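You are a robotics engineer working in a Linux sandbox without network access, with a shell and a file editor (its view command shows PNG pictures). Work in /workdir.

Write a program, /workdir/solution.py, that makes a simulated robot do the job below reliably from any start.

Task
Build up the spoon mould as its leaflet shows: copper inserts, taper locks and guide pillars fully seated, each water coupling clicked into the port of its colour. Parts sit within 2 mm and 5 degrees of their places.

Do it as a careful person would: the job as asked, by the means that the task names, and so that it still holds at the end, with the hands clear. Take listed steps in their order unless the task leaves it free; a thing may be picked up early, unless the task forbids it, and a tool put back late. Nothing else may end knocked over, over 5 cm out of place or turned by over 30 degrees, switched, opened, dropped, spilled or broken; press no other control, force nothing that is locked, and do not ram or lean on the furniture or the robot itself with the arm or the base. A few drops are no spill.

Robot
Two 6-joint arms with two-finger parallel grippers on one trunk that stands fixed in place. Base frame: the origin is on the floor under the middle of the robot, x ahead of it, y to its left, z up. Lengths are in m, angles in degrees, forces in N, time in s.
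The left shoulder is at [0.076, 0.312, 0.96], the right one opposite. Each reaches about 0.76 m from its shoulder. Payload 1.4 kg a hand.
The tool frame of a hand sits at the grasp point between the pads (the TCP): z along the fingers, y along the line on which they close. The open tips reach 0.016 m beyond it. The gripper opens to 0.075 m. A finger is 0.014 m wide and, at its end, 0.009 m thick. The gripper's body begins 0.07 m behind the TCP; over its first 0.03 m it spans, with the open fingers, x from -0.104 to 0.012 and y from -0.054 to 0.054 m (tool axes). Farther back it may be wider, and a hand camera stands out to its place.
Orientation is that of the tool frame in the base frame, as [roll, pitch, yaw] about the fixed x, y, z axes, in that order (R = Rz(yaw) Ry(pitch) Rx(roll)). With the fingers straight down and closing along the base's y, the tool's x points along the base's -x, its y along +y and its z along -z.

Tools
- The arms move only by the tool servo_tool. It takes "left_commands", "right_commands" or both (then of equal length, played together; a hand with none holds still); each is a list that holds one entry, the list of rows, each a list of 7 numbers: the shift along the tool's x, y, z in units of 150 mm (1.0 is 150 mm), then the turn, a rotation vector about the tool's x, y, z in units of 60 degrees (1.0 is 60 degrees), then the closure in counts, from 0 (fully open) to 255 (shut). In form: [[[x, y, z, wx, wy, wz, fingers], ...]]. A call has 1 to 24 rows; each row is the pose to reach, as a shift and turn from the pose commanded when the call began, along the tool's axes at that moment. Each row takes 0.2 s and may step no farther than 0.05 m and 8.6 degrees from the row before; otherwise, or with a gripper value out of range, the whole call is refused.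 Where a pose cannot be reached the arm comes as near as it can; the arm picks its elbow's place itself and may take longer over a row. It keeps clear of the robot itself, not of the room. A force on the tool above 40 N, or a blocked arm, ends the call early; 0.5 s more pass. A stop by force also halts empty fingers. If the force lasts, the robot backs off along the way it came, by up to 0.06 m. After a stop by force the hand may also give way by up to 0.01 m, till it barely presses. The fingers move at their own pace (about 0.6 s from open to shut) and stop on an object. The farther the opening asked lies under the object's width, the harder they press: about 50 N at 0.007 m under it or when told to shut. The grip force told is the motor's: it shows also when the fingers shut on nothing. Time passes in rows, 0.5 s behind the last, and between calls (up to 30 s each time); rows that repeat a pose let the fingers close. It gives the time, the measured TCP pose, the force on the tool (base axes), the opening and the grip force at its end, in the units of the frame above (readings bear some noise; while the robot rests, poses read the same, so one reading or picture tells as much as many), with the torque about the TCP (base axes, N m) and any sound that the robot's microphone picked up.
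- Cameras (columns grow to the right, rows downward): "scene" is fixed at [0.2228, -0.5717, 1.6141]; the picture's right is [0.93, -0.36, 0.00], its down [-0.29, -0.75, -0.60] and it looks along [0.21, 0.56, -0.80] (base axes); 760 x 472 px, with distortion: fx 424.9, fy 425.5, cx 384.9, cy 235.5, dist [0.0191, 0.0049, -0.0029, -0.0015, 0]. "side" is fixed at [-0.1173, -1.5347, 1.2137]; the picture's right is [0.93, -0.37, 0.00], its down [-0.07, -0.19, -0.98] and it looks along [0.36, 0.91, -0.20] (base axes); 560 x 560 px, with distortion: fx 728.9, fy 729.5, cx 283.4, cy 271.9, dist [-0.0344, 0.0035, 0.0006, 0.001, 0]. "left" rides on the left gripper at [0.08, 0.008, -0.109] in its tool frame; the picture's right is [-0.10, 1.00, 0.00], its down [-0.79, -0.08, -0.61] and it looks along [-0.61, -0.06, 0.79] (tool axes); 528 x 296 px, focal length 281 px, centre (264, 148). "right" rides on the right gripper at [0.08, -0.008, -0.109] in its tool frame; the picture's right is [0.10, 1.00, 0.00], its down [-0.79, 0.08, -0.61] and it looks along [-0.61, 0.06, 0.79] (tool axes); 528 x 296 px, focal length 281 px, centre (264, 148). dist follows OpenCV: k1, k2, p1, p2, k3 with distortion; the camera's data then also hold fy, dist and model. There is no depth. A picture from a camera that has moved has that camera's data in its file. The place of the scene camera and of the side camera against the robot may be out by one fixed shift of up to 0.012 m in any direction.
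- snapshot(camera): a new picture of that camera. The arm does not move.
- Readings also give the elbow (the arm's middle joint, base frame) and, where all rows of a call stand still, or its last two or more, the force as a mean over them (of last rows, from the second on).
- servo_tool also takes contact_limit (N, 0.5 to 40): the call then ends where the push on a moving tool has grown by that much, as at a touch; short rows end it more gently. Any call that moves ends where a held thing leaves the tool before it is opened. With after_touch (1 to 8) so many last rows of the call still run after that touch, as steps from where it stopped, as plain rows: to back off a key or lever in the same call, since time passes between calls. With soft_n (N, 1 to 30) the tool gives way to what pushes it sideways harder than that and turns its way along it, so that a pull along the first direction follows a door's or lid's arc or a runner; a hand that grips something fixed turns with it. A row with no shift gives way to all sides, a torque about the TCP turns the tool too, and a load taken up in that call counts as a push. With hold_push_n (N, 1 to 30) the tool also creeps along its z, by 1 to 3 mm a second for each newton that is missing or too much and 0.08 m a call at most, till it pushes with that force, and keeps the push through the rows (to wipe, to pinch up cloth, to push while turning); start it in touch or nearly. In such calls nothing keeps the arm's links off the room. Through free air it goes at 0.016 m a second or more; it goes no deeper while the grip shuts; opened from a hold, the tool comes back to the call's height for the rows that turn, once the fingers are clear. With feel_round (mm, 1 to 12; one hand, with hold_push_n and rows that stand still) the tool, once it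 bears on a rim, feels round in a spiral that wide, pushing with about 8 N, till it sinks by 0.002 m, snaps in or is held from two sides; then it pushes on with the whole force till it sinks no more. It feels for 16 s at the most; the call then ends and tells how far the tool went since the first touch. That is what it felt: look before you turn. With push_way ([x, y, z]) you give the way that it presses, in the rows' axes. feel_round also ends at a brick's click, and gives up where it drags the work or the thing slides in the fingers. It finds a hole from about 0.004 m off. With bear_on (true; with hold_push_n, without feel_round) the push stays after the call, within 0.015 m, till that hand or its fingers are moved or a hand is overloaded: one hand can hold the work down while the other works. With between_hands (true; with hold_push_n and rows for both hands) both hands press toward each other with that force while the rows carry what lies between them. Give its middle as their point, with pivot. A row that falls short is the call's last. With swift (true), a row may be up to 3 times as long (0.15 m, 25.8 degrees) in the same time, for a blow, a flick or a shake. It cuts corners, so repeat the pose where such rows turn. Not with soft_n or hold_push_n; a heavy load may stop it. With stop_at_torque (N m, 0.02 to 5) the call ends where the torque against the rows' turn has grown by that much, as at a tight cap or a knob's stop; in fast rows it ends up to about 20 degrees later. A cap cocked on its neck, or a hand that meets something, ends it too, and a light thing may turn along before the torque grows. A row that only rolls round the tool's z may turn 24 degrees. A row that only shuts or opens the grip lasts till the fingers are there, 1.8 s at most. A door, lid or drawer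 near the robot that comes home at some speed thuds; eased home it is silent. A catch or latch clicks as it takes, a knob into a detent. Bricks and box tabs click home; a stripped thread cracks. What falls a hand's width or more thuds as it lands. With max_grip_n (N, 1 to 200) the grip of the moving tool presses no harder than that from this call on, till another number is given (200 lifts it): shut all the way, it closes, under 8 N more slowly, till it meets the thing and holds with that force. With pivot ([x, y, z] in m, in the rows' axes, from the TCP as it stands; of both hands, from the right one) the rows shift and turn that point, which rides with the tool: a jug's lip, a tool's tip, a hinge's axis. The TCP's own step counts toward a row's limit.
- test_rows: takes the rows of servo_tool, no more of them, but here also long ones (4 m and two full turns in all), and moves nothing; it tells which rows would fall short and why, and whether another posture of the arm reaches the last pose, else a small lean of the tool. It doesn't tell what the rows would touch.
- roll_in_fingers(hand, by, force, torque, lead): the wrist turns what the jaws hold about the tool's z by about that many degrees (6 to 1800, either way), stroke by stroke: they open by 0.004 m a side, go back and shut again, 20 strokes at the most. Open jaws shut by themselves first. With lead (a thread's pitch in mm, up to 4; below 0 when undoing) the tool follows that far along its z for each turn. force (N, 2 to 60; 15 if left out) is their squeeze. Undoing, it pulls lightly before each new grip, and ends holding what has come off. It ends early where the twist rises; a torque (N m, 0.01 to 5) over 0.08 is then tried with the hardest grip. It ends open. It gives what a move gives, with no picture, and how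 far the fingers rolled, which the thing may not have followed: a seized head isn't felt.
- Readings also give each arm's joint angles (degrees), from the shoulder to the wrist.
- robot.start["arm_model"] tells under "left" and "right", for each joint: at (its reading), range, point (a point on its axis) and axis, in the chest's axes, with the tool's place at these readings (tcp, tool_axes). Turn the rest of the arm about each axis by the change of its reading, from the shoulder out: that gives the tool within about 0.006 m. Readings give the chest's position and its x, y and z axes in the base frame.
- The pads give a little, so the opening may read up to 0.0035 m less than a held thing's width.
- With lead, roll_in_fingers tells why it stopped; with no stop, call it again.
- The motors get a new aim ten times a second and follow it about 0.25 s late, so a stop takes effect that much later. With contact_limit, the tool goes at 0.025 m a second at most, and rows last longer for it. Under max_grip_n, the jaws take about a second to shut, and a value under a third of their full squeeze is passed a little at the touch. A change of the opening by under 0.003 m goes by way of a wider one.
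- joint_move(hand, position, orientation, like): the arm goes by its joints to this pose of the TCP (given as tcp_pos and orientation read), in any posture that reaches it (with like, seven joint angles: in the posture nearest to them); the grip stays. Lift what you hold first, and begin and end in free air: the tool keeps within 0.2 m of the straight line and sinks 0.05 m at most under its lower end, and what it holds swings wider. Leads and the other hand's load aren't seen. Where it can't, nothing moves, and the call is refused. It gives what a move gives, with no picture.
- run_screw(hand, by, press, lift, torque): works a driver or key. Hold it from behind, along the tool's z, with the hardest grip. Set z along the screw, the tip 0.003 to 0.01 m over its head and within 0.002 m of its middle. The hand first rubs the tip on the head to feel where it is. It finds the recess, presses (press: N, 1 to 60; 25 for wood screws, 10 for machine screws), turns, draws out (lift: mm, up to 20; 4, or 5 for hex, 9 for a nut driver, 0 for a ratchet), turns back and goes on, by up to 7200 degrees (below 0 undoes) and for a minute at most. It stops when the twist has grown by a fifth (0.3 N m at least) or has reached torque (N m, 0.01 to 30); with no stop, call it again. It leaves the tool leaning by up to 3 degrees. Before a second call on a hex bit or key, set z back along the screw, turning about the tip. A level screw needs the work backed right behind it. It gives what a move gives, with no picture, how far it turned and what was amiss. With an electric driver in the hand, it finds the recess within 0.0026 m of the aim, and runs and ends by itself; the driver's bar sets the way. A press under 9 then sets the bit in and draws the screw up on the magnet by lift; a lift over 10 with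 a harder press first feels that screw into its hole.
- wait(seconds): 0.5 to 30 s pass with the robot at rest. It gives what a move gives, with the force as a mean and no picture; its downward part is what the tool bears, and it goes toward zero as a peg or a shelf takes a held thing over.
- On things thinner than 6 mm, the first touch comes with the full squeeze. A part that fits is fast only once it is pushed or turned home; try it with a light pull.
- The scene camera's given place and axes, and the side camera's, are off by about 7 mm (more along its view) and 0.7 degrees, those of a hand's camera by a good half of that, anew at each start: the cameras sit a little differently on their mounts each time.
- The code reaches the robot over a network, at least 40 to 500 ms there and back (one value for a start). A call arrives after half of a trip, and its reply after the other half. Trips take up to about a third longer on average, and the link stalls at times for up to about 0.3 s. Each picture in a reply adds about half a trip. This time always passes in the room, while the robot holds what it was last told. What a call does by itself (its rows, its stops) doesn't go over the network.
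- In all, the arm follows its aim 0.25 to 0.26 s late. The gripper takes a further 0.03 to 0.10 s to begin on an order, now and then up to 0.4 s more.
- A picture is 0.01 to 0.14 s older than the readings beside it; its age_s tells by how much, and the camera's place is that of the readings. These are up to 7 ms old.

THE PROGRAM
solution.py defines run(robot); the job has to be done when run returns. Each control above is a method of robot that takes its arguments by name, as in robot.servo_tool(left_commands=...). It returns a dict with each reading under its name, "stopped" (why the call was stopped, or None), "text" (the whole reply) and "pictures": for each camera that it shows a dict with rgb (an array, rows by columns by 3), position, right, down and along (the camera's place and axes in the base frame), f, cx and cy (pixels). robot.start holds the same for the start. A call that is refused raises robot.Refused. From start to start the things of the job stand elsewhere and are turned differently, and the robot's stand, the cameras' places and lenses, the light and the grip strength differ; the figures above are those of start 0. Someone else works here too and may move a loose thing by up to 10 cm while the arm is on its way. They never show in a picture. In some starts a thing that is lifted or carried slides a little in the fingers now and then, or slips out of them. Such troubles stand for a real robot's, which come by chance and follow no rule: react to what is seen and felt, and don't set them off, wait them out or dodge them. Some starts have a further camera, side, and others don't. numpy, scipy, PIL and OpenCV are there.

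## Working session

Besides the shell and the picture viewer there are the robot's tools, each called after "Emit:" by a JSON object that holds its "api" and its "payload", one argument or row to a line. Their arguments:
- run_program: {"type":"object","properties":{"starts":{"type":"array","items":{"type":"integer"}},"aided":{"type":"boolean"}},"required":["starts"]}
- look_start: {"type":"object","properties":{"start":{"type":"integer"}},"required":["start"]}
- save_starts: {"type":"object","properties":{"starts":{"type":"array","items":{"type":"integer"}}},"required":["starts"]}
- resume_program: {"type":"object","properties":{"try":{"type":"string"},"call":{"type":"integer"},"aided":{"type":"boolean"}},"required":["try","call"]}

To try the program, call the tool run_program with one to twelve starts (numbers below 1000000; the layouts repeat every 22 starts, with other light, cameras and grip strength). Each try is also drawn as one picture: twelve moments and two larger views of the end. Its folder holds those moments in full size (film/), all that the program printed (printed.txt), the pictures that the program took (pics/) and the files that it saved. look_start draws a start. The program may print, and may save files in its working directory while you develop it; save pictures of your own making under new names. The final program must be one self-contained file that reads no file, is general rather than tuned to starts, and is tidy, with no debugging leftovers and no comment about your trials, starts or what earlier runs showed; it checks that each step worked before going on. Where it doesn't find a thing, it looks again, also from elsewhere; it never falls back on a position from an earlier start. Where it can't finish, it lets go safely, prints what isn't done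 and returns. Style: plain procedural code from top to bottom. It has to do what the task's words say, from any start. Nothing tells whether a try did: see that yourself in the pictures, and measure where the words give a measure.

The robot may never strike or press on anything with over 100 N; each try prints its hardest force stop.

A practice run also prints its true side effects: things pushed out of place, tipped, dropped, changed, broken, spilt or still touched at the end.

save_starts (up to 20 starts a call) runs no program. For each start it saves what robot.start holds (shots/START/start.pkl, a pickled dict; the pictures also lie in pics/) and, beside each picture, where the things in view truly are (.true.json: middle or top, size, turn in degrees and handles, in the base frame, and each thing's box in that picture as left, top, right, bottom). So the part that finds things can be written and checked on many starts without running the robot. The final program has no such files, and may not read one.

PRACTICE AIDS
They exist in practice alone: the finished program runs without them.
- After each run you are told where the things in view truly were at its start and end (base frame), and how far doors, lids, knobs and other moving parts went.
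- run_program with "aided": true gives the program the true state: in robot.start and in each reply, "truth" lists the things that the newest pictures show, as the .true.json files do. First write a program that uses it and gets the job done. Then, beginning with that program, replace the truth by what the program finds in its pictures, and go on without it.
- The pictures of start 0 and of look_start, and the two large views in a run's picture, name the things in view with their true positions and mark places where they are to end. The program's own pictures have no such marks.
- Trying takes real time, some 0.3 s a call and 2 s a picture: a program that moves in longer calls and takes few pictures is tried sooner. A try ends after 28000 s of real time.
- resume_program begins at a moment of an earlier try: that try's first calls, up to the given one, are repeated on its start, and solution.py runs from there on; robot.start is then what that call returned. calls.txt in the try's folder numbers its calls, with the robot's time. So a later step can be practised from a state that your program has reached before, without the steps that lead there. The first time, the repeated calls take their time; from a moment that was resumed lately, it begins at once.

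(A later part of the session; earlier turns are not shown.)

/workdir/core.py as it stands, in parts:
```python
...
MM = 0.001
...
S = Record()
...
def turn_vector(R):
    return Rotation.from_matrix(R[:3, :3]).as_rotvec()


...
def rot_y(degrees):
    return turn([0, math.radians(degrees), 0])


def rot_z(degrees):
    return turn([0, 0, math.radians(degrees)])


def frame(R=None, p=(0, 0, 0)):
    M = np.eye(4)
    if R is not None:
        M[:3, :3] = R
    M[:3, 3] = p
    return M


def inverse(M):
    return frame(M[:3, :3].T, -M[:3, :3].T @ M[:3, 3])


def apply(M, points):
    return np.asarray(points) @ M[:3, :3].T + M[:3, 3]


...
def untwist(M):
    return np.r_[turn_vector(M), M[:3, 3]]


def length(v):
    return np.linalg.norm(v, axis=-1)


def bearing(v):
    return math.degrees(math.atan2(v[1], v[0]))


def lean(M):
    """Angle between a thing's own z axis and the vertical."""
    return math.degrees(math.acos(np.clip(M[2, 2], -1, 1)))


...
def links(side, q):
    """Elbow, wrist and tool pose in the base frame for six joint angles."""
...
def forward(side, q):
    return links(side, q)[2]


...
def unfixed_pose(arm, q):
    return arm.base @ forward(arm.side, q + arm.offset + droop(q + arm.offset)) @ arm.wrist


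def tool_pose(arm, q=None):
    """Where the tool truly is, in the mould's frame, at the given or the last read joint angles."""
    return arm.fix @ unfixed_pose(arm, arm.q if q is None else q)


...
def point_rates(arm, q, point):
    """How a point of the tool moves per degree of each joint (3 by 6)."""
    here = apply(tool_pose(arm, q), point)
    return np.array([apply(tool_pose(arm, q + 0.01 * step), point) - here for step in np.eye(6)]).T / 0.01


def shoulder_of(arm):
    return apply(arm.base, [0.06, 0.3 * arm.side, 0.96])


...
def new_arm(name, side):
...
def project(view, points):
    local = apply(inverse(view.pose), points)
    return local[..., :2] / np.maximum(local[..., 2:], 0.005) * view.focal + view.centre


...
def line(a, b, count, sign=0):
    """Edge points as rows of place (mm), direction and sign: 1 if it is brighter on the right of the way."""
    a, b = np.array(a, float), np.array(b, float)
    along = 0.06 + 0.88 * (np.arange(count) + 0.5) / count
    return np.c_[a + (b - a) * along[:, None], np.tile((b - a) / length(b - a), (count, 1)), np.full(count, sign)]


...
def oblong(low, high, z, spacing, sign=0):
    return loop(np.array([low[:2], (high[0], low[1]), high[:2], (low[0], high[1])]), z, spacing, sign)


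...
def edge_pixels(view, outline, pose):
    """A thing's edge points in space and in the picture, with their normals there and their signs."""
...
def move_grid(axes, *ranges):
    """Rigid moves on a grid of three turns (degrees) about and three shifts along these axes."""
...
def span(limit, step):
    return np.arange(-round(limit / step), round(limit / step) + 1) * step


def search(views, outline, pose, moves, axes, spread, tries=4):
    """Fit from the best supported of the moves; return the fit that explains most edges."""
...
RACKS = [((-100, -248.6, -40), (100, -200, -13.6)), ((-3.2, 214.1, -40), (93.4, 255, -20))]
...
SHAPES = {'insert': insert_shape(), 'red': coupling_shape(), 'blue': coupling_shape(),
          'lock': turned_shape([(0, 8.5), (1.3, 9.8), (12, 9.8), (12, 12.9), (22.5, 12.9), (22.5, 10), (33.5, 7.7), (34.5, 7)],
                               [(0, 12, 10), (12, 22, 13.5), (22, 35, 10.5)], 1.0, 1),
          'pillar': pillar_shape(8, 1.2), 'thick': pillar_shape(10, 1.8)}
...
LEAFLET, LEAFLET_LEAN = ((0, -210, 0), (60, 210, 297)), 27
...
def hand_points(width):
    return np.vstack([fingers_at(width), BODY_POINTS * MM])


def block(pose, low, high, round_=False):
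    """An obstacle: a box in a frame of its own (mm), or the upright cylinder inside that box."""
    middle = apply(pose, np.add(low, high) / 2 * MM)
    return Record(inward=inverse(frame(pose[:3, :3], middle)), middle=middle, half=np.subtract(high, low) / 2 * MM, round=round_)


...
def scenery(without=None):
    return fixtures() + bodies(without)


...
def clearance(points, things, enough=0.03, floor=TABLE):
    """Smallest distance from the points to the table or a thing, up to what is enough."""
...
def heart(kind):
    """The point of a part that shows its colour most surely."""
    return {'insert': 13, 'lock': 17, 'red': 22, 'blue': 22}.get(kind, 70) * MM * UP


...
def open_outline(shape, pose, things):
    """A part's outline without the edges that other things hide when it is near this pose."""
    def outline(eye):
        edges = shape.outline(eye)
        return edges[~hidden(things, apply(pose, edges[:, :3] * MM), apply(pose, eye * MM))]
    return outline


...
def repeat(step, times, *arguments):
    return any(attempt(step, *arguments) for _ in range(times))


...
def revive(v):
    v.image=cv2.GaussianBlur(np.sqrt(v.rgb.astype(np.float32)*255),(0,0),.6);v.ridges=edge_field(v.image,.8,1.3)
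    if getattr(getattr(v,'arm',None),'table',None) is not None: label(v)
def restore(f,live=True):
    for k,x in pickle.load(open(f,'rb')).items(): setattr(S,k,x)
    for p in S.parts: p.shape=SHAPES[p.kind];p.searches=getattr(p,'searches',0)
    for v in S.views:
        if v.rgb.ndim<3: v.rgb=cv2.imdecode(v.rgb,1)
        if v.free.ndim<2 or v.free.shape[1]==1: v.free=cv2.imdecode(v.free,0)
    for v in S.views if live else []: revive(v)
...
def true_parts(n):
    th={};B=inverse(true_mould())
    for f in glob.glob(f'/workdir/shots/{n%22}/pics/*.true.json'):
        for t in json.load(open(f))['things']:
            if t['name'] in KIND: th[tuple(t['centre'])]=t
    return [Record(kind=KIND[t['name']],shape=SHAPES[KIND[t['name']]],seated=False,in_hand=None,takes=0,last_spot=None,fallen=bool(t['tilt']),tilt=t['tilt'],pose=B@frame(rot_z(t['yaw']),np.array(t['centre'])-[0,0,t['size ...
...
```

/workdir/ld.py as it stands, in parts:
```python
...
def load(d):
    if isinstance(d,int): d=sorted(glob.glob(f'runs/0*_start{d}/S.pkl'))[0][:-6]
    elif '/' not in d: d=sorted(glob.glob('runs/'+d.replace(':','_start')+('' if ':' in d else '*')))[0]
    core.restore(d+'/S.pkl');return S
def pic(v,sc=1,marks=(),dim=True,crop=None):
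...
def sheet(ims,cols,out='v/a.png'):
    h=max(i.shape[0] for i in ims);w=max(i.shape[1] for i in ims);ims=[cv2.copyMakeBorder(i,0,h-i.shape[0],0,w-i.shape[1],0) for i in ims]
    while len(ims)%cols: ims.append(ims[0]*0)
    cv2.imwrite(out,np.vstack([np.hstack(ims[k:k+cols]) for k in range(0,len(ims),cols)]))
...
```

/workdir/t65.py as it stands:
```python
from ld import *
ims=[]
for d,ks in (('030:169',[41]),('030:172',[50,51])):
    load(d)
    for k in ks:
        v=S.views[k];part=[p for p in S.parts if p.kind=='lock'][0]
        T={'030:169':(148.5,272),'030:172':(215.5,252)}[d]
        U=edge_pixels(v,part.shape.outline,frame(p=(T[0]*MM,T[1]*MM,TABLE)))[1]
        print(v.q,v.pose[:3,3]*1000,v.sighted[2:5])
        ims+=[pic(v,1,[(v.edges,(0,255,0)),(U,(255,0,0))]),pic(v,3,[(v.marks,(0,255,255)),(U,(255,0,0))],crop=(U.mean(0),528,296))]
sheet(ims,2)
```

```bash
cd /workdir && cat > t66.py <<'E'
from ld import *
rows=[]
for d in sorted(glob.glob('runs/030_*')+glob.glob('runs/026_*')):
    n=int(d.split('start')[1]);core.restore(d+'/S.pkl',False);T=true_parts(n)
    for k,v in enumerate(S.views):
        if not hasattr(v,'state'): continue
        st=pickle.loads(v.state)
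        if any(h is not None for _,_,h in st): continue
        tool=v.pose@inverse(v.arm.mount)
        for p,(pose,seated,h) in zip(S.parts,st): p.pose,p.seated,p.in_hand=pose,seated,h
        c=[p for p in S.parts if p.pose is not None and not p.seated and length((p.pose-tool)[:2,3])<.03 and lean(p.pose)<5]
        if not c: continue
        p=c[0];t=min(T,key=lambda t:length((t.pose-p.pose)[:3,3]))
        if length((t.pose-p.pose)[:3,3])>.012 or t.kind!=p.kind: continue
        revive(v);pose=p.pose.copy();pose[:3,3]=t.pose[:3,3]
        mid=apply(pose,heart(p.kind));ray=mid-v.pose[:3,3];el=-bearing([length(ray[:2]),ray[2]])
        axes=frame(rot_z(bearing(ray))@rot_y(el),mid)
        f=search([v],open_outline(p.shape,pose,scenery(p)),pose,move_grid(axes,0,0,0,0,span(.008,.002),span(.008,.002)),axes,[.5,.5,1.5,.02,.003,.003],3)
        e=(apply(f.pose,heart(p.kind))-mid)@axes[:3,:3]/MM
        v.image=v.ridges=v.labels=None
        if f.share>.7: rows.append((p.kind,bool(v.placed),d[5:],k,el,v.q[2],e,f.share,f.count,(p.pose-t.pose)[:2,3]/MM))
for kind in SHAPES:
    for pl in (True,False):
        r=[x for x in rows if x[0]==kind and x[1]==pl]
        if r: E=np.array([x[6] for x in r]);print(kind,pl,len(r),'range,side,up mean',E.mean(0),'sd',E.std(0))
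for x in rows:
    if x[0]=='lock': print(x[1:4],f'el {x[4]:.0f} q3 {x[5]:.0f}',x[6],f'{x[7]:.2f}',x[8],x[9])
E
time python t66.py
```

```text
Traceback (most recent call last):
  File "/workdir/t66.py", line 4, in <module>
    n=int(d.split('start')[1]);core.restore(d+'/S.pkl',False);T=true_parts(n)
                               ~~~~~~~~~~~~^^^^^^^^^^^^^^^^^^
  File "/workdir/core.py", line 2126, in restore
    for k,x in pickle.load(open(f,'rb')).items(): setattr(S,k,x)
                           ~~~~^^^^^^^^
FileNotFoundError: [Errno 2] No such file or directory: 'runs/026_start136/S.pkl'

real	0m0.701s
user	0m0.842s
sys	0m0.095s
```

```bash
cd /workdir && ls runs/026_*/S.pkl runs/025_*/S.pkl; sed -i "s#glob.glob('runs/030_\*')+glob.glob('runs/026_\*')#[f[:-6] for f in glob.glob('runs/030_*/S.pkl')+glob.glob('runs/02[56]_*/S.pkl')]#" t66.py; time python t66.py
```

```text
insert True 17 range,side,up mean [0.99 0.16 0.25] sd [1.24 0.62 0.47]
insert False 7 range,side,up mean [ 0.49 -0.23 -0.2 ] sd [0.74 1.45 1.58]
red True 5 range,side,up mean [ 1.49 -0.12  0.17] sd [2.12 0.68 0.08]
red False 2 range,side,up mean [ 1.95 -0.72  1.26] sd [1.28 0.11 1.35]
blue True 7 range,side,up mean [ 2.28 -0.63  0.05] sd [5.3  0.43 0.59]
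lock True 6 range,side,up mean [-1.07  0.27  0.73] sd [1.36 0.57 0.31]
lock False 7 range,side,up mean [ 3.93 -0.29  1.41] sd [4.25 2.69 1.08]
pillar True 14 range,side,up mean [1.03 0.49 0.11] sd [1.12 0.61 0.67]
pillar False 9 range,side,up mean [ 2.98  0.13 -1.16] sd [2.   2.38 2.1 ]
thick True 3 range,side,up mean [ 0.77  0.41 -0.5 ] sd [0.98 0.42 0.66]
thick False 3 range,side,up mean [1.76 0.63 0.35] sd [2.69 1.13 0.91]
(True, '030_start154', 33) el 30 q3 118 [-0.69  0.44  0.99] 0.99 83 [0.16 0.22]
(True, '030_start154', 37) el 48 q3 95 [-1.94 -0.53  0.54] 0.96 76 [ 0.13 -0.36]
(True, '030_start155', 35) el 32 q3 83 [-0.54 -0.05  0.9 ] 1.00 83 [0.54 0.43]
(False, '030_start155', 39) el 37 q3 51 [-0.2   0.24  1.24] 0.98 82 [ 0.37 -0.73]
(True, '030_start158', 40) el 28 q3 144 [-2.89 -0.08  0.92] 0.73 86 [0.41 0.06]
(False, '030_start158', 44) el 45 q3 57 [ 1.2  -0.63  2.71] 0.91 79 [ 0.08 -0.58]
(True, '030_start169', 37) el 24 q3 72 [1.4  1.24 0.9 ] 0.79 81 [1.4  0.16]
(False, '030_start169', 41) el 19 q3 33 [ 8.69 -6.11  3.13] 0.97 35 [ 1.12 -0.11]
(False, '030_start170', 43) el 41 q3 111 [-0.75 -1.13  1.27] 1.00 77 [ 0.44 -1.1 ]
(True, '030_start170', 47) el 45 q3 107 [-1.73  0.58  0.13] 0.99 81 [0.37 0.67]
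(False, '030_start172', 34) el 30 q3 110 [0.99 0.89 0.88] 1.00 81 [ 0.27 -0.71]
(False, '030_start172', 50) el 15 q3 37 [ 7.92  1.92 -0.31] 0.93 61 [ 0.82 -0.12]
(False, '030_start172', 51) el 17 q3 35 [9.65 2.79 0.98] 0.98 53 [ 7.04 -0.56]ls: cannot access 'runs/026_*/S.pkl': No such file or directory
ls: cannot access 'runs/025_*/S.pkl': No such file or directory

real	0m11.724s
user	0m10.743s
sys	0m1.167s
```

```bash
cd /workdir && python t65.py
```

```text
[ 17.27  79.69  33.4    6.42  79.97 -24.2 ] [137.71 131.97  24.79] (3, 1.0, 6)
[ -3.59  77.26  36.75   1.48  73.74 -11.19] [ 79.81 302.29  14.53] (3, 0.0, 0)
[ -3.33  77.33  35.21   2.9   73.74 -10.5 ] [ 81.   298.3   20.42] (3, 0.0, 0)
```

View /workdir/v/a.png

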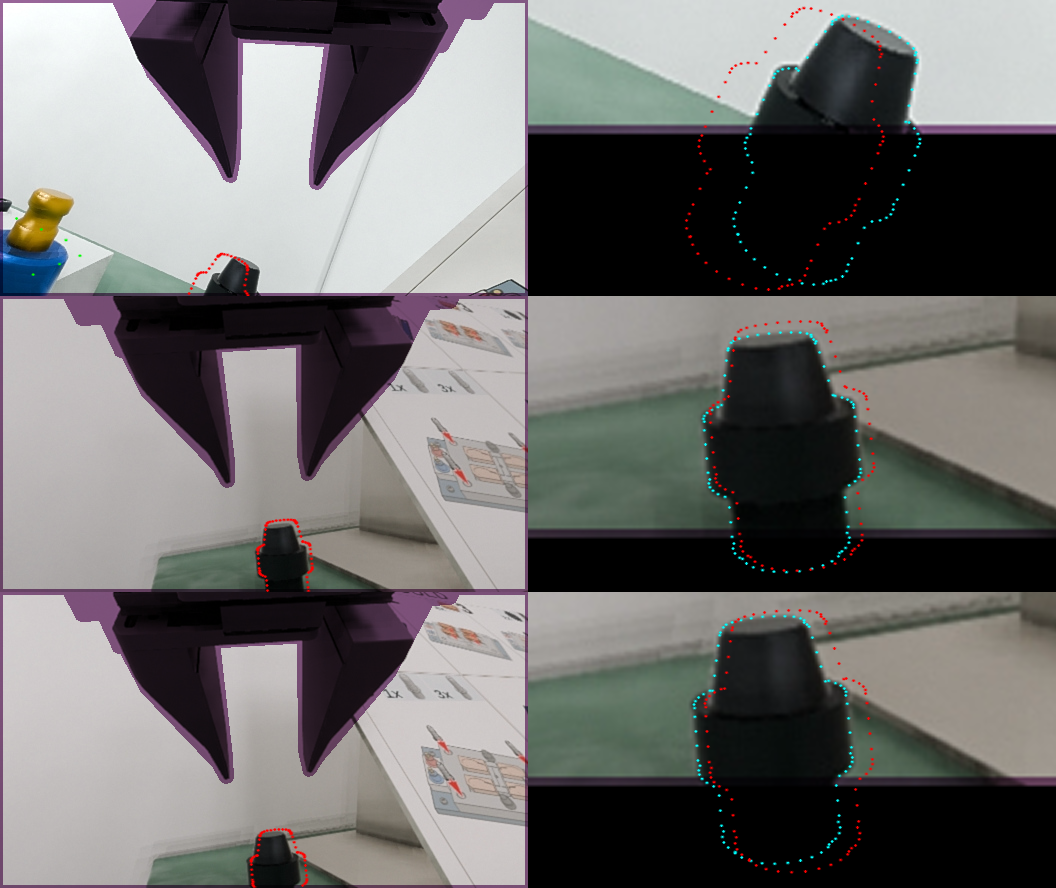

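```bash
cd /workdir && cat > t67.py <<'E'
from ld import *
rows=[]
for d in sorted(f[:-6] for f in glob.glob('runs/030_*/S.pkl')):
    core.restore(d+'/S.pkl',False)
    for k,v in enumerate(S.views):
        if not getattr(v,'placed',None) or v.placed.count<80: continue
        if hasattr(v,'state') and any(h is not None for _,_,h in pickle.loads(v.state)): continue
        a=v.arm;M=unfixed_pose(a,v.q)@a.mount;out=rot_z(bearing(M[:3,3]-shoulder_of(a)))
        e=(v.pose-M)[:3,3]@out/MM;r=np.degrees(turn_vector(v.pose@inverse(M)))@out
        w=links(a.side,v.q)[1]-[.06,.3*a.side,.96]
        rows.append([length(w[:2])*1000,180-lean(M@inverse(a.mount)),v.q[2],*e,*r,k<17])
R=np.array(rows);np.set_printoptions(precision=1)
for c,edges in ((0,range(100,560,50)),(1,range(0,80,10)),(2,range(30,170,15))):
    print('by',c)
    for lo in edges:
        m=(R[:,c]>=lo)&(R[:,c]<lo+edges.step)
        if m.any(): print(lo,m.sum(),int(R[m,9].sum()),R[m,3:9].mean(0),R[m,3:9].std(0))
E
python t67.py
```

```text
by 0
200 11 3 [-0.2 -0.  -0.1 -0.1  0.1  0. ] [0.8 0.6 0.5 0.1 0.1 0.1]
250 9 3 [ 0.4  0.2 -0.5 -0.   0.1  0. ] [0.9 0.5 0.6 0.1 0.1 0.1]
300 43 8 [ 0.  -0.1 -0.5 -0.   0.   0.1] [0.6 0.7 0.7 0.1 0.1 0.2]
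350 48 22 [ 0.2 -0.1 -0.4 -0.  -0.   0. ] [0.6 0.6 0.9 0.1 0.1 0.1]
400 78 37 [-0.1  0.  -0.2 -0.  -0.  -0. ] [0.7 0.6 0.7 0.1 0.1 0.1]
450 102 24 [-0.7 -0.1  0.3 -0.   0.   0. ] [1.1 0.9 0.7 0.1 0.1 0.1]
500 19 4 [-0.8 -0.2  0.5 -0.1  0.1 -0. ] [0.7 0.8 0.5 0.2 0.2 0.2]
by 1
0 69 35 [ 0.1 -0.1 -0.6 -0.  -0.  -0. ] [0.8 0.7 0.9 0.1 0.1 0.1]
10 51 23 [-0.6 -0.2  0.1  0.  -0.   0. ] [1.  0.8 0.8 0.1 0.1 0.1]
20 64 30 [-0.5  0.   0.1 -0.   0.   0. ] [1.  0.7 0.5 0.1 0.1 0.1]
30 106 13 [-0.2 -0.1  0.  -0.   0.   0. ] [0.7 0.7 0.7 0.1 0.1 0.1]
40 15 0 [-0.4  0.3  0.3 -0.1  0.1  0. ] [0.9 1.  0.9 0.1 0.1 0.2]
50 5 0 [-0.1 -0.1  0.4 -0.1 -0.1  0. ] [1.2 0.7 0.7 0.2 0.1 0.1]
by 2
30 22 6 [-1.2 -0.1  0.2 -0.1  0.  -0. ] [1.  0.7 0.6 0.1 0.2 0.1]
45 88 23 [-0.8 -0.1  0.2 -0.   0.   0. ] [0.9 0.9 0.7 0.2 0.1 0.1]
60 50 26 [ 0.  0. -0. -0. -0.  0.] [0.5 0.8 0.7 0.1 0.1 0.1]
75 50 25 [ 0.1 -0.  -0.2 -0.  -0.  -0. ] [0.8 0.6 1.  0.1 0.1 0.1]
90 33 10 [ 0.3 -0.  -0.3 -0.  -0.   0. ] [0.5 0.6 0.8 0.1 0.1 0.1]
105 44 7 [-0.  -0.1 -0.4 -0.1  0.   0.1] [0.6 0.6 0.6 0.1 0.1 0.1]
120 14 4 [-0.1 -0.3 -0.5 -0.   0.1  0.1] [0.7 0.8 0.5 0.1 0.1 0.1]
135 9 0 [-0.3  0.2 -0.3 -0.1  0.2 -0. ] [0.8 0.6 0.6 0.1 0.1 0.1]
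```

```bash
cd /workdir && ls runs/030_start169 runs/030_start169/film | head -40; tail -5 runs/030_start169/printed.txt | cut -c1-400; grep -h -A3 "MOVE lock" runs/030_start169/log.txt | cut -c1-170; python - <<'E'
import json,glob
for n in (15,18):
    for f in glob.glob(f'/workdir/shots/{n}/pics/*scene.true.json'):
        for t in json.load(open(f))['things']:
            if 'lock' in t['name'] or 'mould' in t['name']: print(n,t)
E
cat runs/030_start169/pics/$(ls runs/030_start169/pics | grep json | sed -n 42p)
```

```text
runs/030_start169:
S.pkl
S0.pkl
S1.pkl
calls.txt
film
film.png
log.txt
pics
printed.txt
solution.py

runs/030_start169/film:
00_0s.png
01_47s.png
02_88s.png
03_116s.png
04_202s.png
05_255s.png
06_303s.png
07_380s.png
08_483s.png
09_601s.png
10_707s.png
11_872s.png
Not done: lock
END [t=872 real=1145 cpu=250 m=481 v=79]

MOVE lock [-43.9 225. ] -> [72.  0.] left 2.1 (0, (0, 45.0, 18.5), [0, 0], 0.2, 1.9) [t=392 real=652 cpu=152 m=481 v=37]
   loose 0.81 0.81 80 0.86 [-0.   0.4 -0.2] [True]
   lined [-0.4  1.   2.6] [-0.1 -0.5  0.5 -0.4 -0.   0.2] [ 1.  1.  1. -1.  1.  1.]
   lined [ 0.5  1.5 -1.1] [-0.1  0.3 -0.3 -0.1 -0.   0.2] [ 1.  1.  1. -1.  1.  1.]
--
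MOVE lock [149.6 271.4] -> [-190.   70.] right 49.3 (1, (4, 62.5, 34), [0, -18], 41.0, 8.2) [t=436 real=714 cpu=168 m=481 v=41]
   loose 0.16 0.91 35 0.65 [ 5.6  6.8 -0.3] [False]
MOVE red [-98.4 229.6] -> [ 24.  147.8] right 2.7 (0, (0, 40.0, 29), [0, 0], 2.0, 0.7) [t=464 real=750 cpu=184 m=481 v=42]
   loose 0.9 0.92 100 0.49 [1.4 1.9 1.2] [False]
15 {'name': 'taper lock', 'centre': [0.57, 0.032, 0.757], 'size': [0.027, 0.027, 0.035], 'yaw': 78.0, 'tilt': 0, 'foot_top_z': [0.74, 0.775], 'box': [267, 341, 287, 368]}
15 {'name': 'taper lock', 'centre': [0.74, -0.072, 0.757], 'size': [0.027, 0.027, 0.035], 'yaw': -119.0, 'tilt': 0, 'foot_top_z': [0.74, 0.775], 'box': [148, 302, 169, 327]}
15 {'name': 'mould leaflet', 'centre': [0.622, -0.335, 0.873], 'size': [0.42, 0.193, 0.265], 'yaw': -135.0, 'tilt': 0, 'foot_top_z': [0.74, 1.005], 'box': [85, 34, 361, 298]}
18 {'name': 'taper lock', 'centre': [0.79, 0.302, 0.757], 'size': [0.027, 0.027, 0.035], 'yaw': -151.0, 'tilt': 0, 'foot_top_z': [0.74, 0.775], 'box': [248, 400, 268, 420]}
18 {'name': 'taper lock', 'centre': [0.497, 0.344, 0.757], 'size': [0.027, 0.027, 0.035], 'yaw': 39.0, 'tilt': 0, 'foot_top_z': [0.74, 0.775], 'box': [421, 335, 437, 353]}
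{"position": [0.5411, 0.1657, 0.8267], "right": [0.9706, 0.2012, 0.1318], "down": [-0.109, -0.1206, 0.9867], "along": [0.2144, -0.9721, -0.0951], "f": 281.4, "cx": 264.0, "cy": 148.0, "age_s": 0.027}
```

```bash
cd /workdir && python - <<'E'
import cv2,numpy as np,glob
for d,c in (('030_start169',(158,314)),('030_start172',(258,410))):
  for f in sorted(glob.glob(f'runs/{d}/film/*.png'))[::2]:
    im=cv2.imread(f);print(f,im.shape,end=' ')
    if im.shape[1]==760:
        w=im[c[1]-25:c[1]+25,c[0]-25:c[0]+25].astype(float).mean(2);m=w<45
        print(m.sum(),np.argwhere(m).mean(0) if m.any() else '')
    else: print()
E
```

```text
runs/030_start169/film/00_0s.png (400, 640, 3) 
runs/030_start169/film/02_88s.png (400, 640, 3) 
runs/030_start169/film/04_202s.png (400, 640, 3) 
runs/030_start169/film/06_303s.png (400, 640, 3) 
runs/030_start169/film/08_483s.png (400, 640, 3) 
runs/030_start169/film/10_707s.png (400, 640, 3) 
runs/030_start172/film/00_0s.png (400, 640, 3) 
runs/030_start172/film/02_108s.png (400, 640, 3) 
runs/030_start172/film/04_269s.png (400, 640, 3) 
runs/030_start172/film/06_482s.png (400, 640, 3) 
runs/030_start172/film/08_846s.png (400, 640, 3) 
runs/030_start172/film/10_1387s.png (400, 640, 3) 
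```

```bash
cd /workdir && python - <<'E'
import cv2,numpy as np,glob
fs=sorted(glob.glob('runs/030_start169/film/*.png'));gs=sorted(glob.glob('runs/030_start172/film/*.png'))
cv2.imwrite('v/a.png',np.vstack([np.hstack([cv2.imread(fs[0]),cv2.imread(fs[-1])]),np.hstack([cv2.imread(gs[0]),cv2.imread(gs[6])])]))
E
```

```text
(no output)
```

View /workdir/v/a.png

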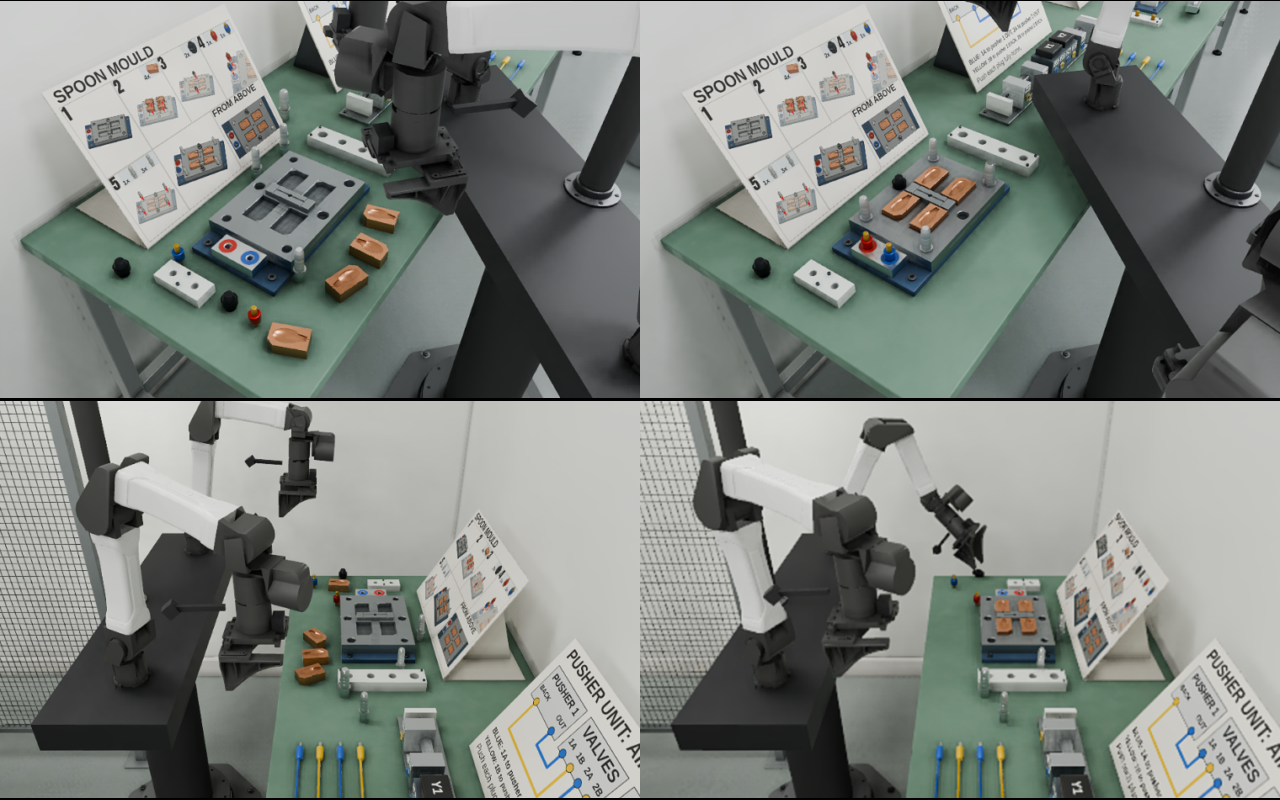

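```bash
cd /workdir && cat > t65.py <<'E'
from ld import *
ims=[]
for d,n,ks in (('030:169',15,[41,42]),('030:172',18,[50,49])):
    load(d);T=true_parts(n)
    for k in ks:
        v=S.views[k];m=[]
        for p in T:
            if p.kind in('lock','blue','red') and apply(inverse(v.pose),p.pose[:3,3])[2]>.03: m.append((edge_pixels(v,p.shape.outline,p.pose)[1],(255,0,0)))
        E=np.vstack([oblong(lo,hi,z,3)[:,:3] for lo,hi in RACKS[1:] for z in (lo[2],hi[2])]+[apply(S.leaflet,np.vstack([line((0,y,0),(0,y,297),90)[:,:3] for y in (210,-210)]+[line((0,210,0),(0,-210,0),90)[:,:3]])*MM)/MM])*MM
        E=E[apply(inverse(v.pose),E)[:,2]>.02]
        m.append((project(v,E),(0,255,0)))
        print(v.q,v.pose[:3,3]*1000,v.sighted[2:5],v.arm.offset,untwist(v.arm.wrist)*1000,untwist(inverse(new_arm(v.arm.name,v.arm.side).mount)@v.arm.mount)*1000)
        ims+=[pic(v,1.4,m,dim=False)]
sheet(ims,2)
E
python t65.py
```

```text
[ 17.27  79.69  33.4    6.42  79.97 -24.2 ] [137.71 131.97  24.79] (3, 1.0, 6) [-0.14  0.36  0.27 -5.92 -0.17 -0.21] [ 0.22 -2.33 -0.01 -1.8  -0.07 -2.36] [-1.58  0.88  0.48  4.79 -1.31  0.12]
[ 40.37  62.96  51.71  32.73 105.27  20.38] [-166.92  108.37   66.81] (3, 1.0, 34) [-0.14  0.36  0.27 -5.92 -0.17 -0.21] [ 0.22 -2.33 -0.01 -1.8  -0.07 -2.36] [-1.58  0.88  0.48  4.79 -1.31  0.12]
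[ -3.59  77.26  36.75   1.48  73.74 -11.19] [ 79.81 302.29  14.53] (3, 0.0, 0) [-0.59  0.77  0.29  3.83  0.35  1.57] [-0.12  0.51 -0.22 -1.51 -0.22 -2.09] [ 0.27 -0.78 -1.25  2.06  0.33 -2.56]
[25.03 61.14 52.55 21.81 95.4   5.94] [-59.19  46.31  77.94] (0, 0.8110073, 141) [-0.59  0.77  0.29  3.83  0.35  1.57] [-0.12  0.51 -0.22 -1.51 -0.22 -2.09] [ 0.27 -0.78 -1.25  2.06  0.33 -2.56]
```

View /workdir/v/a.png

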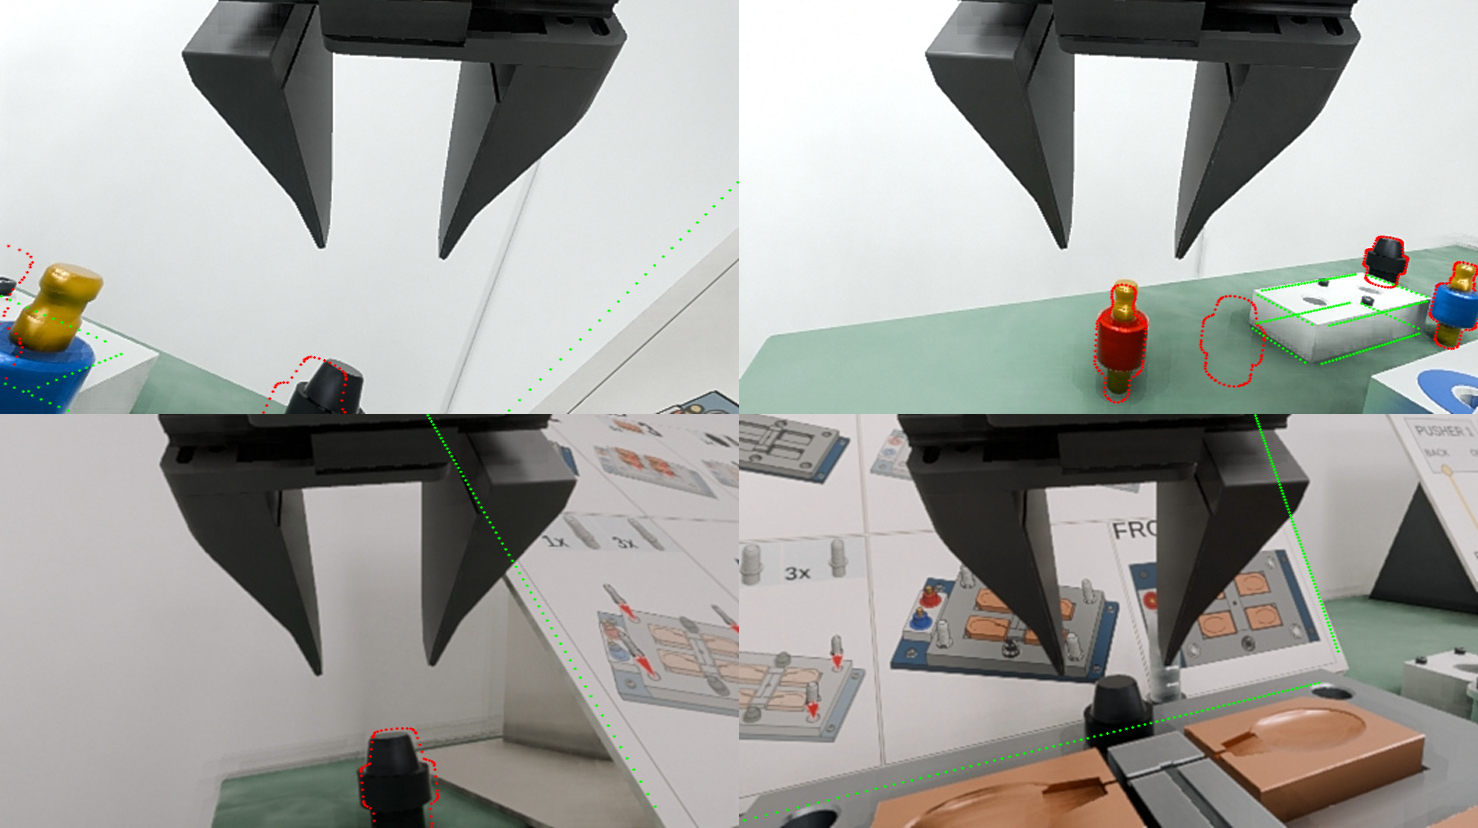

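```bash
cd /workdir && cat > t68.py <<'E'
from ld import *
np.set_printoptions(precision=1)
for d in sorted(f[:-6] for f in glob.glob('runs/030_*/S.pkl')):
    core.restore(d+'/S.pkl',False)
    for k,v in enumerate(S.views):
        if not getattr(v,'placed',None) or v.placed.count<50 or not(v.q[1]>68 or v.q[3]<8): continue
        a=v.arm;M=unfixed_pose(a,v.q)@a.mount;out=rot_z(bearing(M[:3,3]-shoulder_of(a)))
        e=(v.pose-M)[:3,3]@out/MM;r=np.degrees(turn_vector(v.pose@inverse(M)))@out
        print(d[9:],k,a.name[0],v.q,e,r,v.placed.count)
load('030:169');v=S.views[41];a=v.arm
print([ (l[0],l[2],l[3]) for l in S.log if l[0]=='drive' and abs(l[3][1]-79.7)<1.5 and l[3][2]<40])
print(tool_pose(a,v.q)@a.mount-v.pose, unfixed_pose(a,v.q)@a.mount-v.pose)
E
python t68.py | cut -c1-900; grep -n "" runs/030_start169/calls.txt | awk -F'[ :]+' '$0 ~ /4[3-6][0-9]\.[0-9]/' | cut -c1-200 | head -20
```

```text
start154 27 r [ 31.3  70.2  44.2  30.1  47.8 -44.2] [-0.9 -0.2  0.7] [ 0.1 -0.3  0. ] 91
start154 28 r [ 31.3  68.9  40.4  36.3  47.8 -44.3] [-1.9 -0.   0.2] [-0.  -0.2 -0.2] 142
start154 55 r [ 23.5   9.4 136.4  -6.7  94.9   8.6] [ 1.1  1.1 -0.7] [-0.1  0.1 -0. ] 442
start154 63 l [ 11.6  18.7 128.8 -11.1  72.5 -24.7] [ 1.5 -0.  -0.9] [-0.2  0.1  0. ] 397
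start154 66 r [31.2 39.  96.8  7.5 98.6 15.4] [ 0.3  1.2 -0.2] [-0.1 -0.1  0. ] 374
start155 22 r [-11.1   8.3 143.6   1.7  63.  -43.2] [ 0.6  0.4 -1.1] [-0.1  0.3 -0.3] 152
start155 50 l [ 14.1  19.7 118.1   7.5  75.  -23.2] [ 0.1 -0.7 -1.4] [-0.1 -0.   0.1] 403
start158 18 r [ 37.3  68.1  51.   -7.5  77.5 -95.1] [-0.1  0.5  2.8] [ 0.1 -0.1 -0.3] 69
start158 26 l [ 23.5  44.4  82.3   7.8 103.8  21.4] [-0.2  0.2 -0.5] [-0.1  0.1 -0.1] 138
start158 28 l [ -1.8  23.6 126.4 -13.8  85.8  -0.4] [ 0.6 -1.6 -1.2] [0.1 0.1 0.1] 193
start158 34 r [ 32.3  70.3  44.2  28.3  50.1 -43.5] [-0.9 -0.6  1.5] [-0.2 -0.4 -0.1] 101
start158 35 r [ 32.3  68.8  41.5  33.2  50.1 -43.4] [-0.9 -0.6  1.6] [-0.4 -0.1 -0.1] 133
start158 40 l [ 24.4  13.4 144.3 -17.7 103.6  22.3] [ 0.6  0.4 -1. ] [-0.1  0.   0.1] 267
start158 48 l [ 30.5  25.3 110.2   5.7  85.3 -30.7] [0.1 1.1 0.4] [-0.1  0.1  0.2] 344
start169 46 l [ 28.5  69.   49.2   0.8  63.3 -16.7] [-0.2 -3.1  0.1] [ 0.  -0.3 -0.4] 62
start169 53 r [ 23.5  32.9 105.9   5.1 107.8  19.8] [-1.  -0.5 -0.1] [-0.2  0.1 -0. ] 269
start169 58 r [ 13.2   2.7 148.6  -5.9 110.5  22.3] [-0.9 -0.3 -0.5] [-0.1  0.   0.1] 313
start169 65 r [ 37.9  24.4 119.6   0.3 107.9  20.1] [-1.9 -0.1 -0.5] [-0.2  0.1  0.1] 271
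start170 58 l [  1.7  18.6 120.4   7.9  77.1 -23.5] [-0.6 -0.3 -0.7] [-0.1  0.2  0.2] 436
start170 78 r [ 42.9  23.6 120.   -3.5 106.6  23.1] [-0.9 -0.4 -0.2] [0.1 0.1 0.1] 442
start172 30 l [ 40.5  30.8 110.4  -0.5  81.7 -11.6] [-0.5 -1.2 -0.1] [-0.2  0.  -0. ] 151
start172 46 l [ 39.8  24.2 125.8 -13.1  75.8 -17. ] [-1.   1.3 -0.8] [-0.1 -0.   0.4] 145
start172 78 l [  7.1  26.1 110.1   6.7  75.  -22.5] [-0.1 -0.1 -0.3] [ 0.1 -0.   0.4] 416
start172 105 r [ -2.9  26.  115.2  -2.5  77.  -13. ] [ 0.5 -0.1 -0.2] [-0.1  0.  -0.1] 132
[('drive', array([ 17.5,  81.2,  33.6,   4.8,  80.9, -23.6]), array([ 17.3,  79. ,  35.1,   5.9,  79.8, -24.2])), ('drive', array([ 17.5,  81.2,  33.6,   4.8,  80.9, -23.6]), array([ 17.4,  79.8,  33.3,   6.5,  79.9, -24.2]))]
[[-0.  0.  0. -0.]
 [-0.  0.  0. -0.]
 [ 0.  0. -0. -0.]
 [ 0.  0.  0.  0.]] [[0. 0. 0. 0.]
 [0. 0. 0. 0.]
 [0. 0. 0. 0.]
 [0. 0. 0. 0.]]
193:193 430.0 s servo_tool
194:194 431.1 s servo_tool
195:195 431.2 s snapshot
196:196 433.3 s servo_tool
197:197 434.3 s servo_tool
198:198 435.9 s servo_tool
199:199 436.0 s snapshot
200:200 455.5 s servo_tool
201:201 456.5 s servo_tool
202:202 462.7 s servo_tool
203:203 463.7 s servo_tool
204:204 464.5 s joint_move
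205:205 464.6 s snapshot
```

```bash
cd /workdir && cat > t68.py <<'E'
from ld import *
np.set_printoptions(precision=1)
for d in ('030_start169','030_start172'):
    core.restore('runs/'+d+'/S.pkl',False)
    fs=[f for f in sorted(glob.glob('runs/'+d+'/pics/*.json')) if 'true' not in f and not f.split('/')[-1].startswith('000')]
    print(len(fs),len(S.views),fs[:2])
    for k,(v,f) in enumerate(zip(S.views,fs)):
        j=json.load(open(f));a=v.arm
        P=frame(np.array([j['right'],j['down'],j['along']]).T,j['position'])
        M=forward(a.side,v.q)@new_arm(a.name,a.side).mount
        e=untwist(inverse(M)@P)*np.repeat([57.3,1000],3)
        if v.q[2]<45 or length(e[3:])>2.5: print(k,v.q,e,j['age_s'])
E
python t68.py | cut -c1-200
```

```text
79 79 ['runs/030_start169/pics/007_left.json', 'runs/030_start169/pics/011_left.json']
2 [12.7 38.3 66.2 75.1 76.4 77.2] [ 0.2  0.2 -0.1  0.3  1.9  2. ] 0.056
25 [ 10.9  27.9 104.2  36.7  78.9 -32. ] [ 0.  -0.   0.1 -1.1  1.1 -2.2] 0.03
30 [ 26.5  53.3  59.5  67.8  88.  -18.5] [-0.  -0.   0.1 -1.4  0.5 -2.4] 0.023
35 [57.7 64.4 43.8 44.9 95.6 11.8] [ 0.1 -0.  -0.   1.1 -0.8 -0.2] 0.047
36 [57.9 63.5 39.1 50.9 95.4 11.9] [-0.  -0.2 -0.1  0.6  1.1 -1.2] 0.023
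37 [ 20.9  54.4  71.7  19.3  55.7 -44.2] [-0.   0.1 -0.2  0.7 -1.7 -2.2] 0.027
38 [52.5 67.4 45.2 17.4 95.7  5.5] [ 0.1  0.2 -0.   2.6 -0.4 -0.2] 0.026
40 [52.2 67.8 42.4 21.3 95.1  4.8] [-0.1  0.  -0.   1.5  1.  -0.4] 0.039
41 [ 17.3  79.7  33.4   6.4  80.  -24.2] [ 0.1  0.2  0.2  0.5 -0.  -0.6] 0.044
45 [25.3 48.7 77.3 20.1 96.6  8.2] [ 0.  -0.   0.1 -1.8  1.9 -0.9] 0.039
47 [ 25.3  51.4  76.9   9.   38.6 -46.6] [-0.   0.1 -0.2 -0.  -1.3 -2.9] 0.041
52 [ 16.2  57.8  48.9  57.   77.9 -26.4] [-0.1 -0.   0.1 -1.6  1.2 -2. ] 0.053
57 [  6.   29.3  95.3  62.8 109.8  96. ] [-0.1 -0.1 -0.   0.   2.6  0.2] 0.029
59 [ 33.7  61.7  39.6  81.6  69.6 -86. ] [-0.1  0.2  0.1  0.3  0.4 -0.1] 0.034
64 [ 43.1  54.9  58.   71.2 109.8 -92.4] [ 0.  -0.   0.2  1.4 -1.4 -2.7] 0.026
69 [17.5 36.  89.8 73.9 85.2 16.9] [ 0.1 -0.1  0.1 -1.9  1.1 -2. ] 0.041
129 129 ['runs/030_start172/pics/006_left.json', 'runs/030_start172/pics/010_left.json']
6 [  25.5   57.8   50.3   62.   113.2 -103.5] [ 0.1 -0.1  0.1  1.4  2.1  0.6] 0.102
22 [ 33.3  57.9  55.9  23.5 109.8  25.5] [ 0.1 -0.1  0.  -2.1 -1.3 -0.8] 0.085
33 [ 26.6  59.8  48.8  48.8  58.4 -59.9] [-0.  -0.2  0.  -0.1  2.3  1.6] 0.073
41 [ 11.1  54.8  41.   68.8  88.  -97.3] [-0.1 -0.1  0.1  0.7  1.6  2.3] 0.091
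50 [ -3.6  77.3  36.8   1.5  73.7 -11.2] [-0.3 -0.   0.1 -0.5 -0.4  0.7] 0.074
51 [ -3.3  77.3  35.2   2.9  73.7 -10.5] [ 0.  -0.2 -0.1 -1.7 -0.4 -0.3] 0.083
54 [ 28.3  58.1  45.   49.7  75.7 -32.2] [-0.1  0.1 -0.   0.6 -0.6  0.4] 0.075
65 [-0.5 49.4 44.4 78.  88.5 -6.6] [ 0.1 -0.  -0.1  1.3  0.3 -0.1] 0.076
66 [ -6.2  60.1  44.5  39.1  73.1 -25.2] [-0.2 -0.2  0.  -1.4  0.3  1.2] 0.1
69 [   9.3   50.4   51.4   74.7  113.8 -103.2] [ 0.1  0.1 -0.  -0.8  2.5 -0.1] 0.073
79 [25.  68.  40.3 14.7 85.  -4.2] [-0.6  0.   0.2 -1.4  3.4  2.1] 0.078
80 [ 17.5  51.6  43.7  58.   77.3 -28.2] [ 0.  -0.  -0.1 -0.3  0.2 -0.8] 0.088
82 [ 28.3  58.1  42.9  50.7  75.6 -32.2] [-0.  -0.1  0.2 -0.5  0.5  1.7] 0.073
89 [   7.    42.8   53.9   63.4   85.7 -105.6] [-0.1 -0.6  0.1 -0.1  0.9  2.6] 0.075
95 [-0.5 49.7 43.9 77.9 88.6 -6.7] [ 0.   0.  -0.1  1.4  0.7 -0.2] 0.095
100 [25.  67.3 39.9 17.  84.9 -4.3] [-0.1 -0.2 -0.1 -1.8 -0.6  0.4] 0.081
101 [  6.   50.   67.7  19.8  50.9 -42.2] [-0.2 -0.3  0.  -0.3  0.2  2.6] 0.096
122 [20.7 32.6 72.6 73.3 64.6 97.6] [ 0.1  0.1 -0.1 -0.6 -1.1 -2.2] 0.085
123 [  43.7   34.4   67.7   75.5  113.6 -102.2] [ 0.1  0.1 -0.  -1.6  2.2 -0.7] 0.086
124 [32.2 57.9 42.4 56.3 96.  15.6] [-0.  -0.1  0.2  0.3  0.6  0.5] 0.092
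125 [ 28.3  57.7  43.6  56.2  82.4 -15.9] [-0.1 -0.1  0.1 -0.2  1.3 -0.1] 0.093
127 [ 29.2  57.2  57.2  28.5  78.6 -43.3] [-0.2  0.  -0.   0.7  2.5  1.2] 0.089
128 [ 11.2  55.   41.4  66.7  87.9 -96.9] [-0.1  0.   0.3  1.3  1.7  1. ] 0.095
```

```bash
cd /workdir && cat > t68.py <<'E'
from ld import *
np.set_printoptions(precision=1)
load('030:169');T=true_parts(15);v=S.views[41];revive(v)
P=[p for p in T if p.kind=='blue' or p.kind=='lock' and p.pose[0,3]>.1]
print([p.pose[:3,3]*1000 for p in P],[p.pose[:3,3]*1000 for p in S.parts if p.pose is not None and not p.seated])
def outline(eye):
    E=[oblong(*RACKS[1],-20,3),oblong(*RACKS[1],-40,3)]
    for p in P:
        o=p.shape.outline(eye-p.pose[:3,3]/MM);o[:,:3]+=p.pose[:3,3]/MM;E.append(o)
    return np.vstack(E)
ax=frame(p=v.pose[:3,3])
f=search([v],outline,np.eye(4),move_grid(ax,0,0,span(3,1.5),span(.016,.002),span(.016,.002),span(.008,.002)),ax,[1.5,1.5,1.5,.01,.01,.01],12)
print(f.share,f.count,untwist(inverse(ax)@inverse(f.pose)@ax)*np.repeat([57.3,1000],3))
print(point_rates(v.arm,v.q,v.arm.mount[:3,3])*1000)
sheet([pic(v,2,[(edge_pixels(v,outline,f.pose)[1],(255,0,0))],dim=False)],1)
for l in S.log:
    if l[0]=='drive' and 455<l[5]<466: print(l[1:])
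print(clearance(apply(v.pose@inverse(v.arm.mount),hand_points(.04)),[block(S.leaflet,*LEAFLET)]),S.leaflet[:3,3])
E
python t68.py | cut -c1-200
```

```text
[array([ 87. , 201.5, -40. ]), array([148.5, 271.5, -40.5])] [array([155.2, 278.2, -40. ])]
0.72873414 138 [-1.  -0.5  0.1 -7.  -9.5  2.6]
[[ -9.   -1.2  -1.6  -1.3   0.7  -2. ]
 [  5.6  -2.5  -3.2  -2.5  -1.1   0.3]
 [ -0.1 -10.2  -5.7  -1.3   0.3  -0.7]]
('left', array([-24.1,  -1.1, 100. ,  79.1,  88.9, -26.7]), array([-23.9,  -0.4,  99.6,  77.3,  90.2, -25.8]), [5.5, 0.9, 1.7], 455.5, None)
('left', array([-27.4,  -3.9, 102.5,  81.5,  88.7, -28. ]), array([-27.4,  -3. , 101.8,  80.1,  89.8, -27.4]), [5.7, 1.7, 1.9], 456.5, None)
('right', array([ 17.5,  77.2,  36.5,   6. ,  80.9, -23.6]), array([ 17.4,  74.9,  38.3,   7.8,  79.9, -24.2]), [-13.7, -4.6, 2.2], 462.7, None)
('right', array([ 17.5,  81.2,  33.6,   4.8,  80.9, -23.6]), array([ 17.3,  79. ,  35.1,   5.9,  79.8, -24.2]), [-4.5, -1.5, 2.1], 463.7, None)
('right', array([ 17.5,  81.2,  33.6,   4.8,  80.9, -23.6]), array([ 17.4,  79.8,  33.3,   6.5,  79.9, -24.2]), [-3.6, -0.8, 2.2], 464.5, None)
0.025207231472963332 [ 0.2  0.  -0. ]
```

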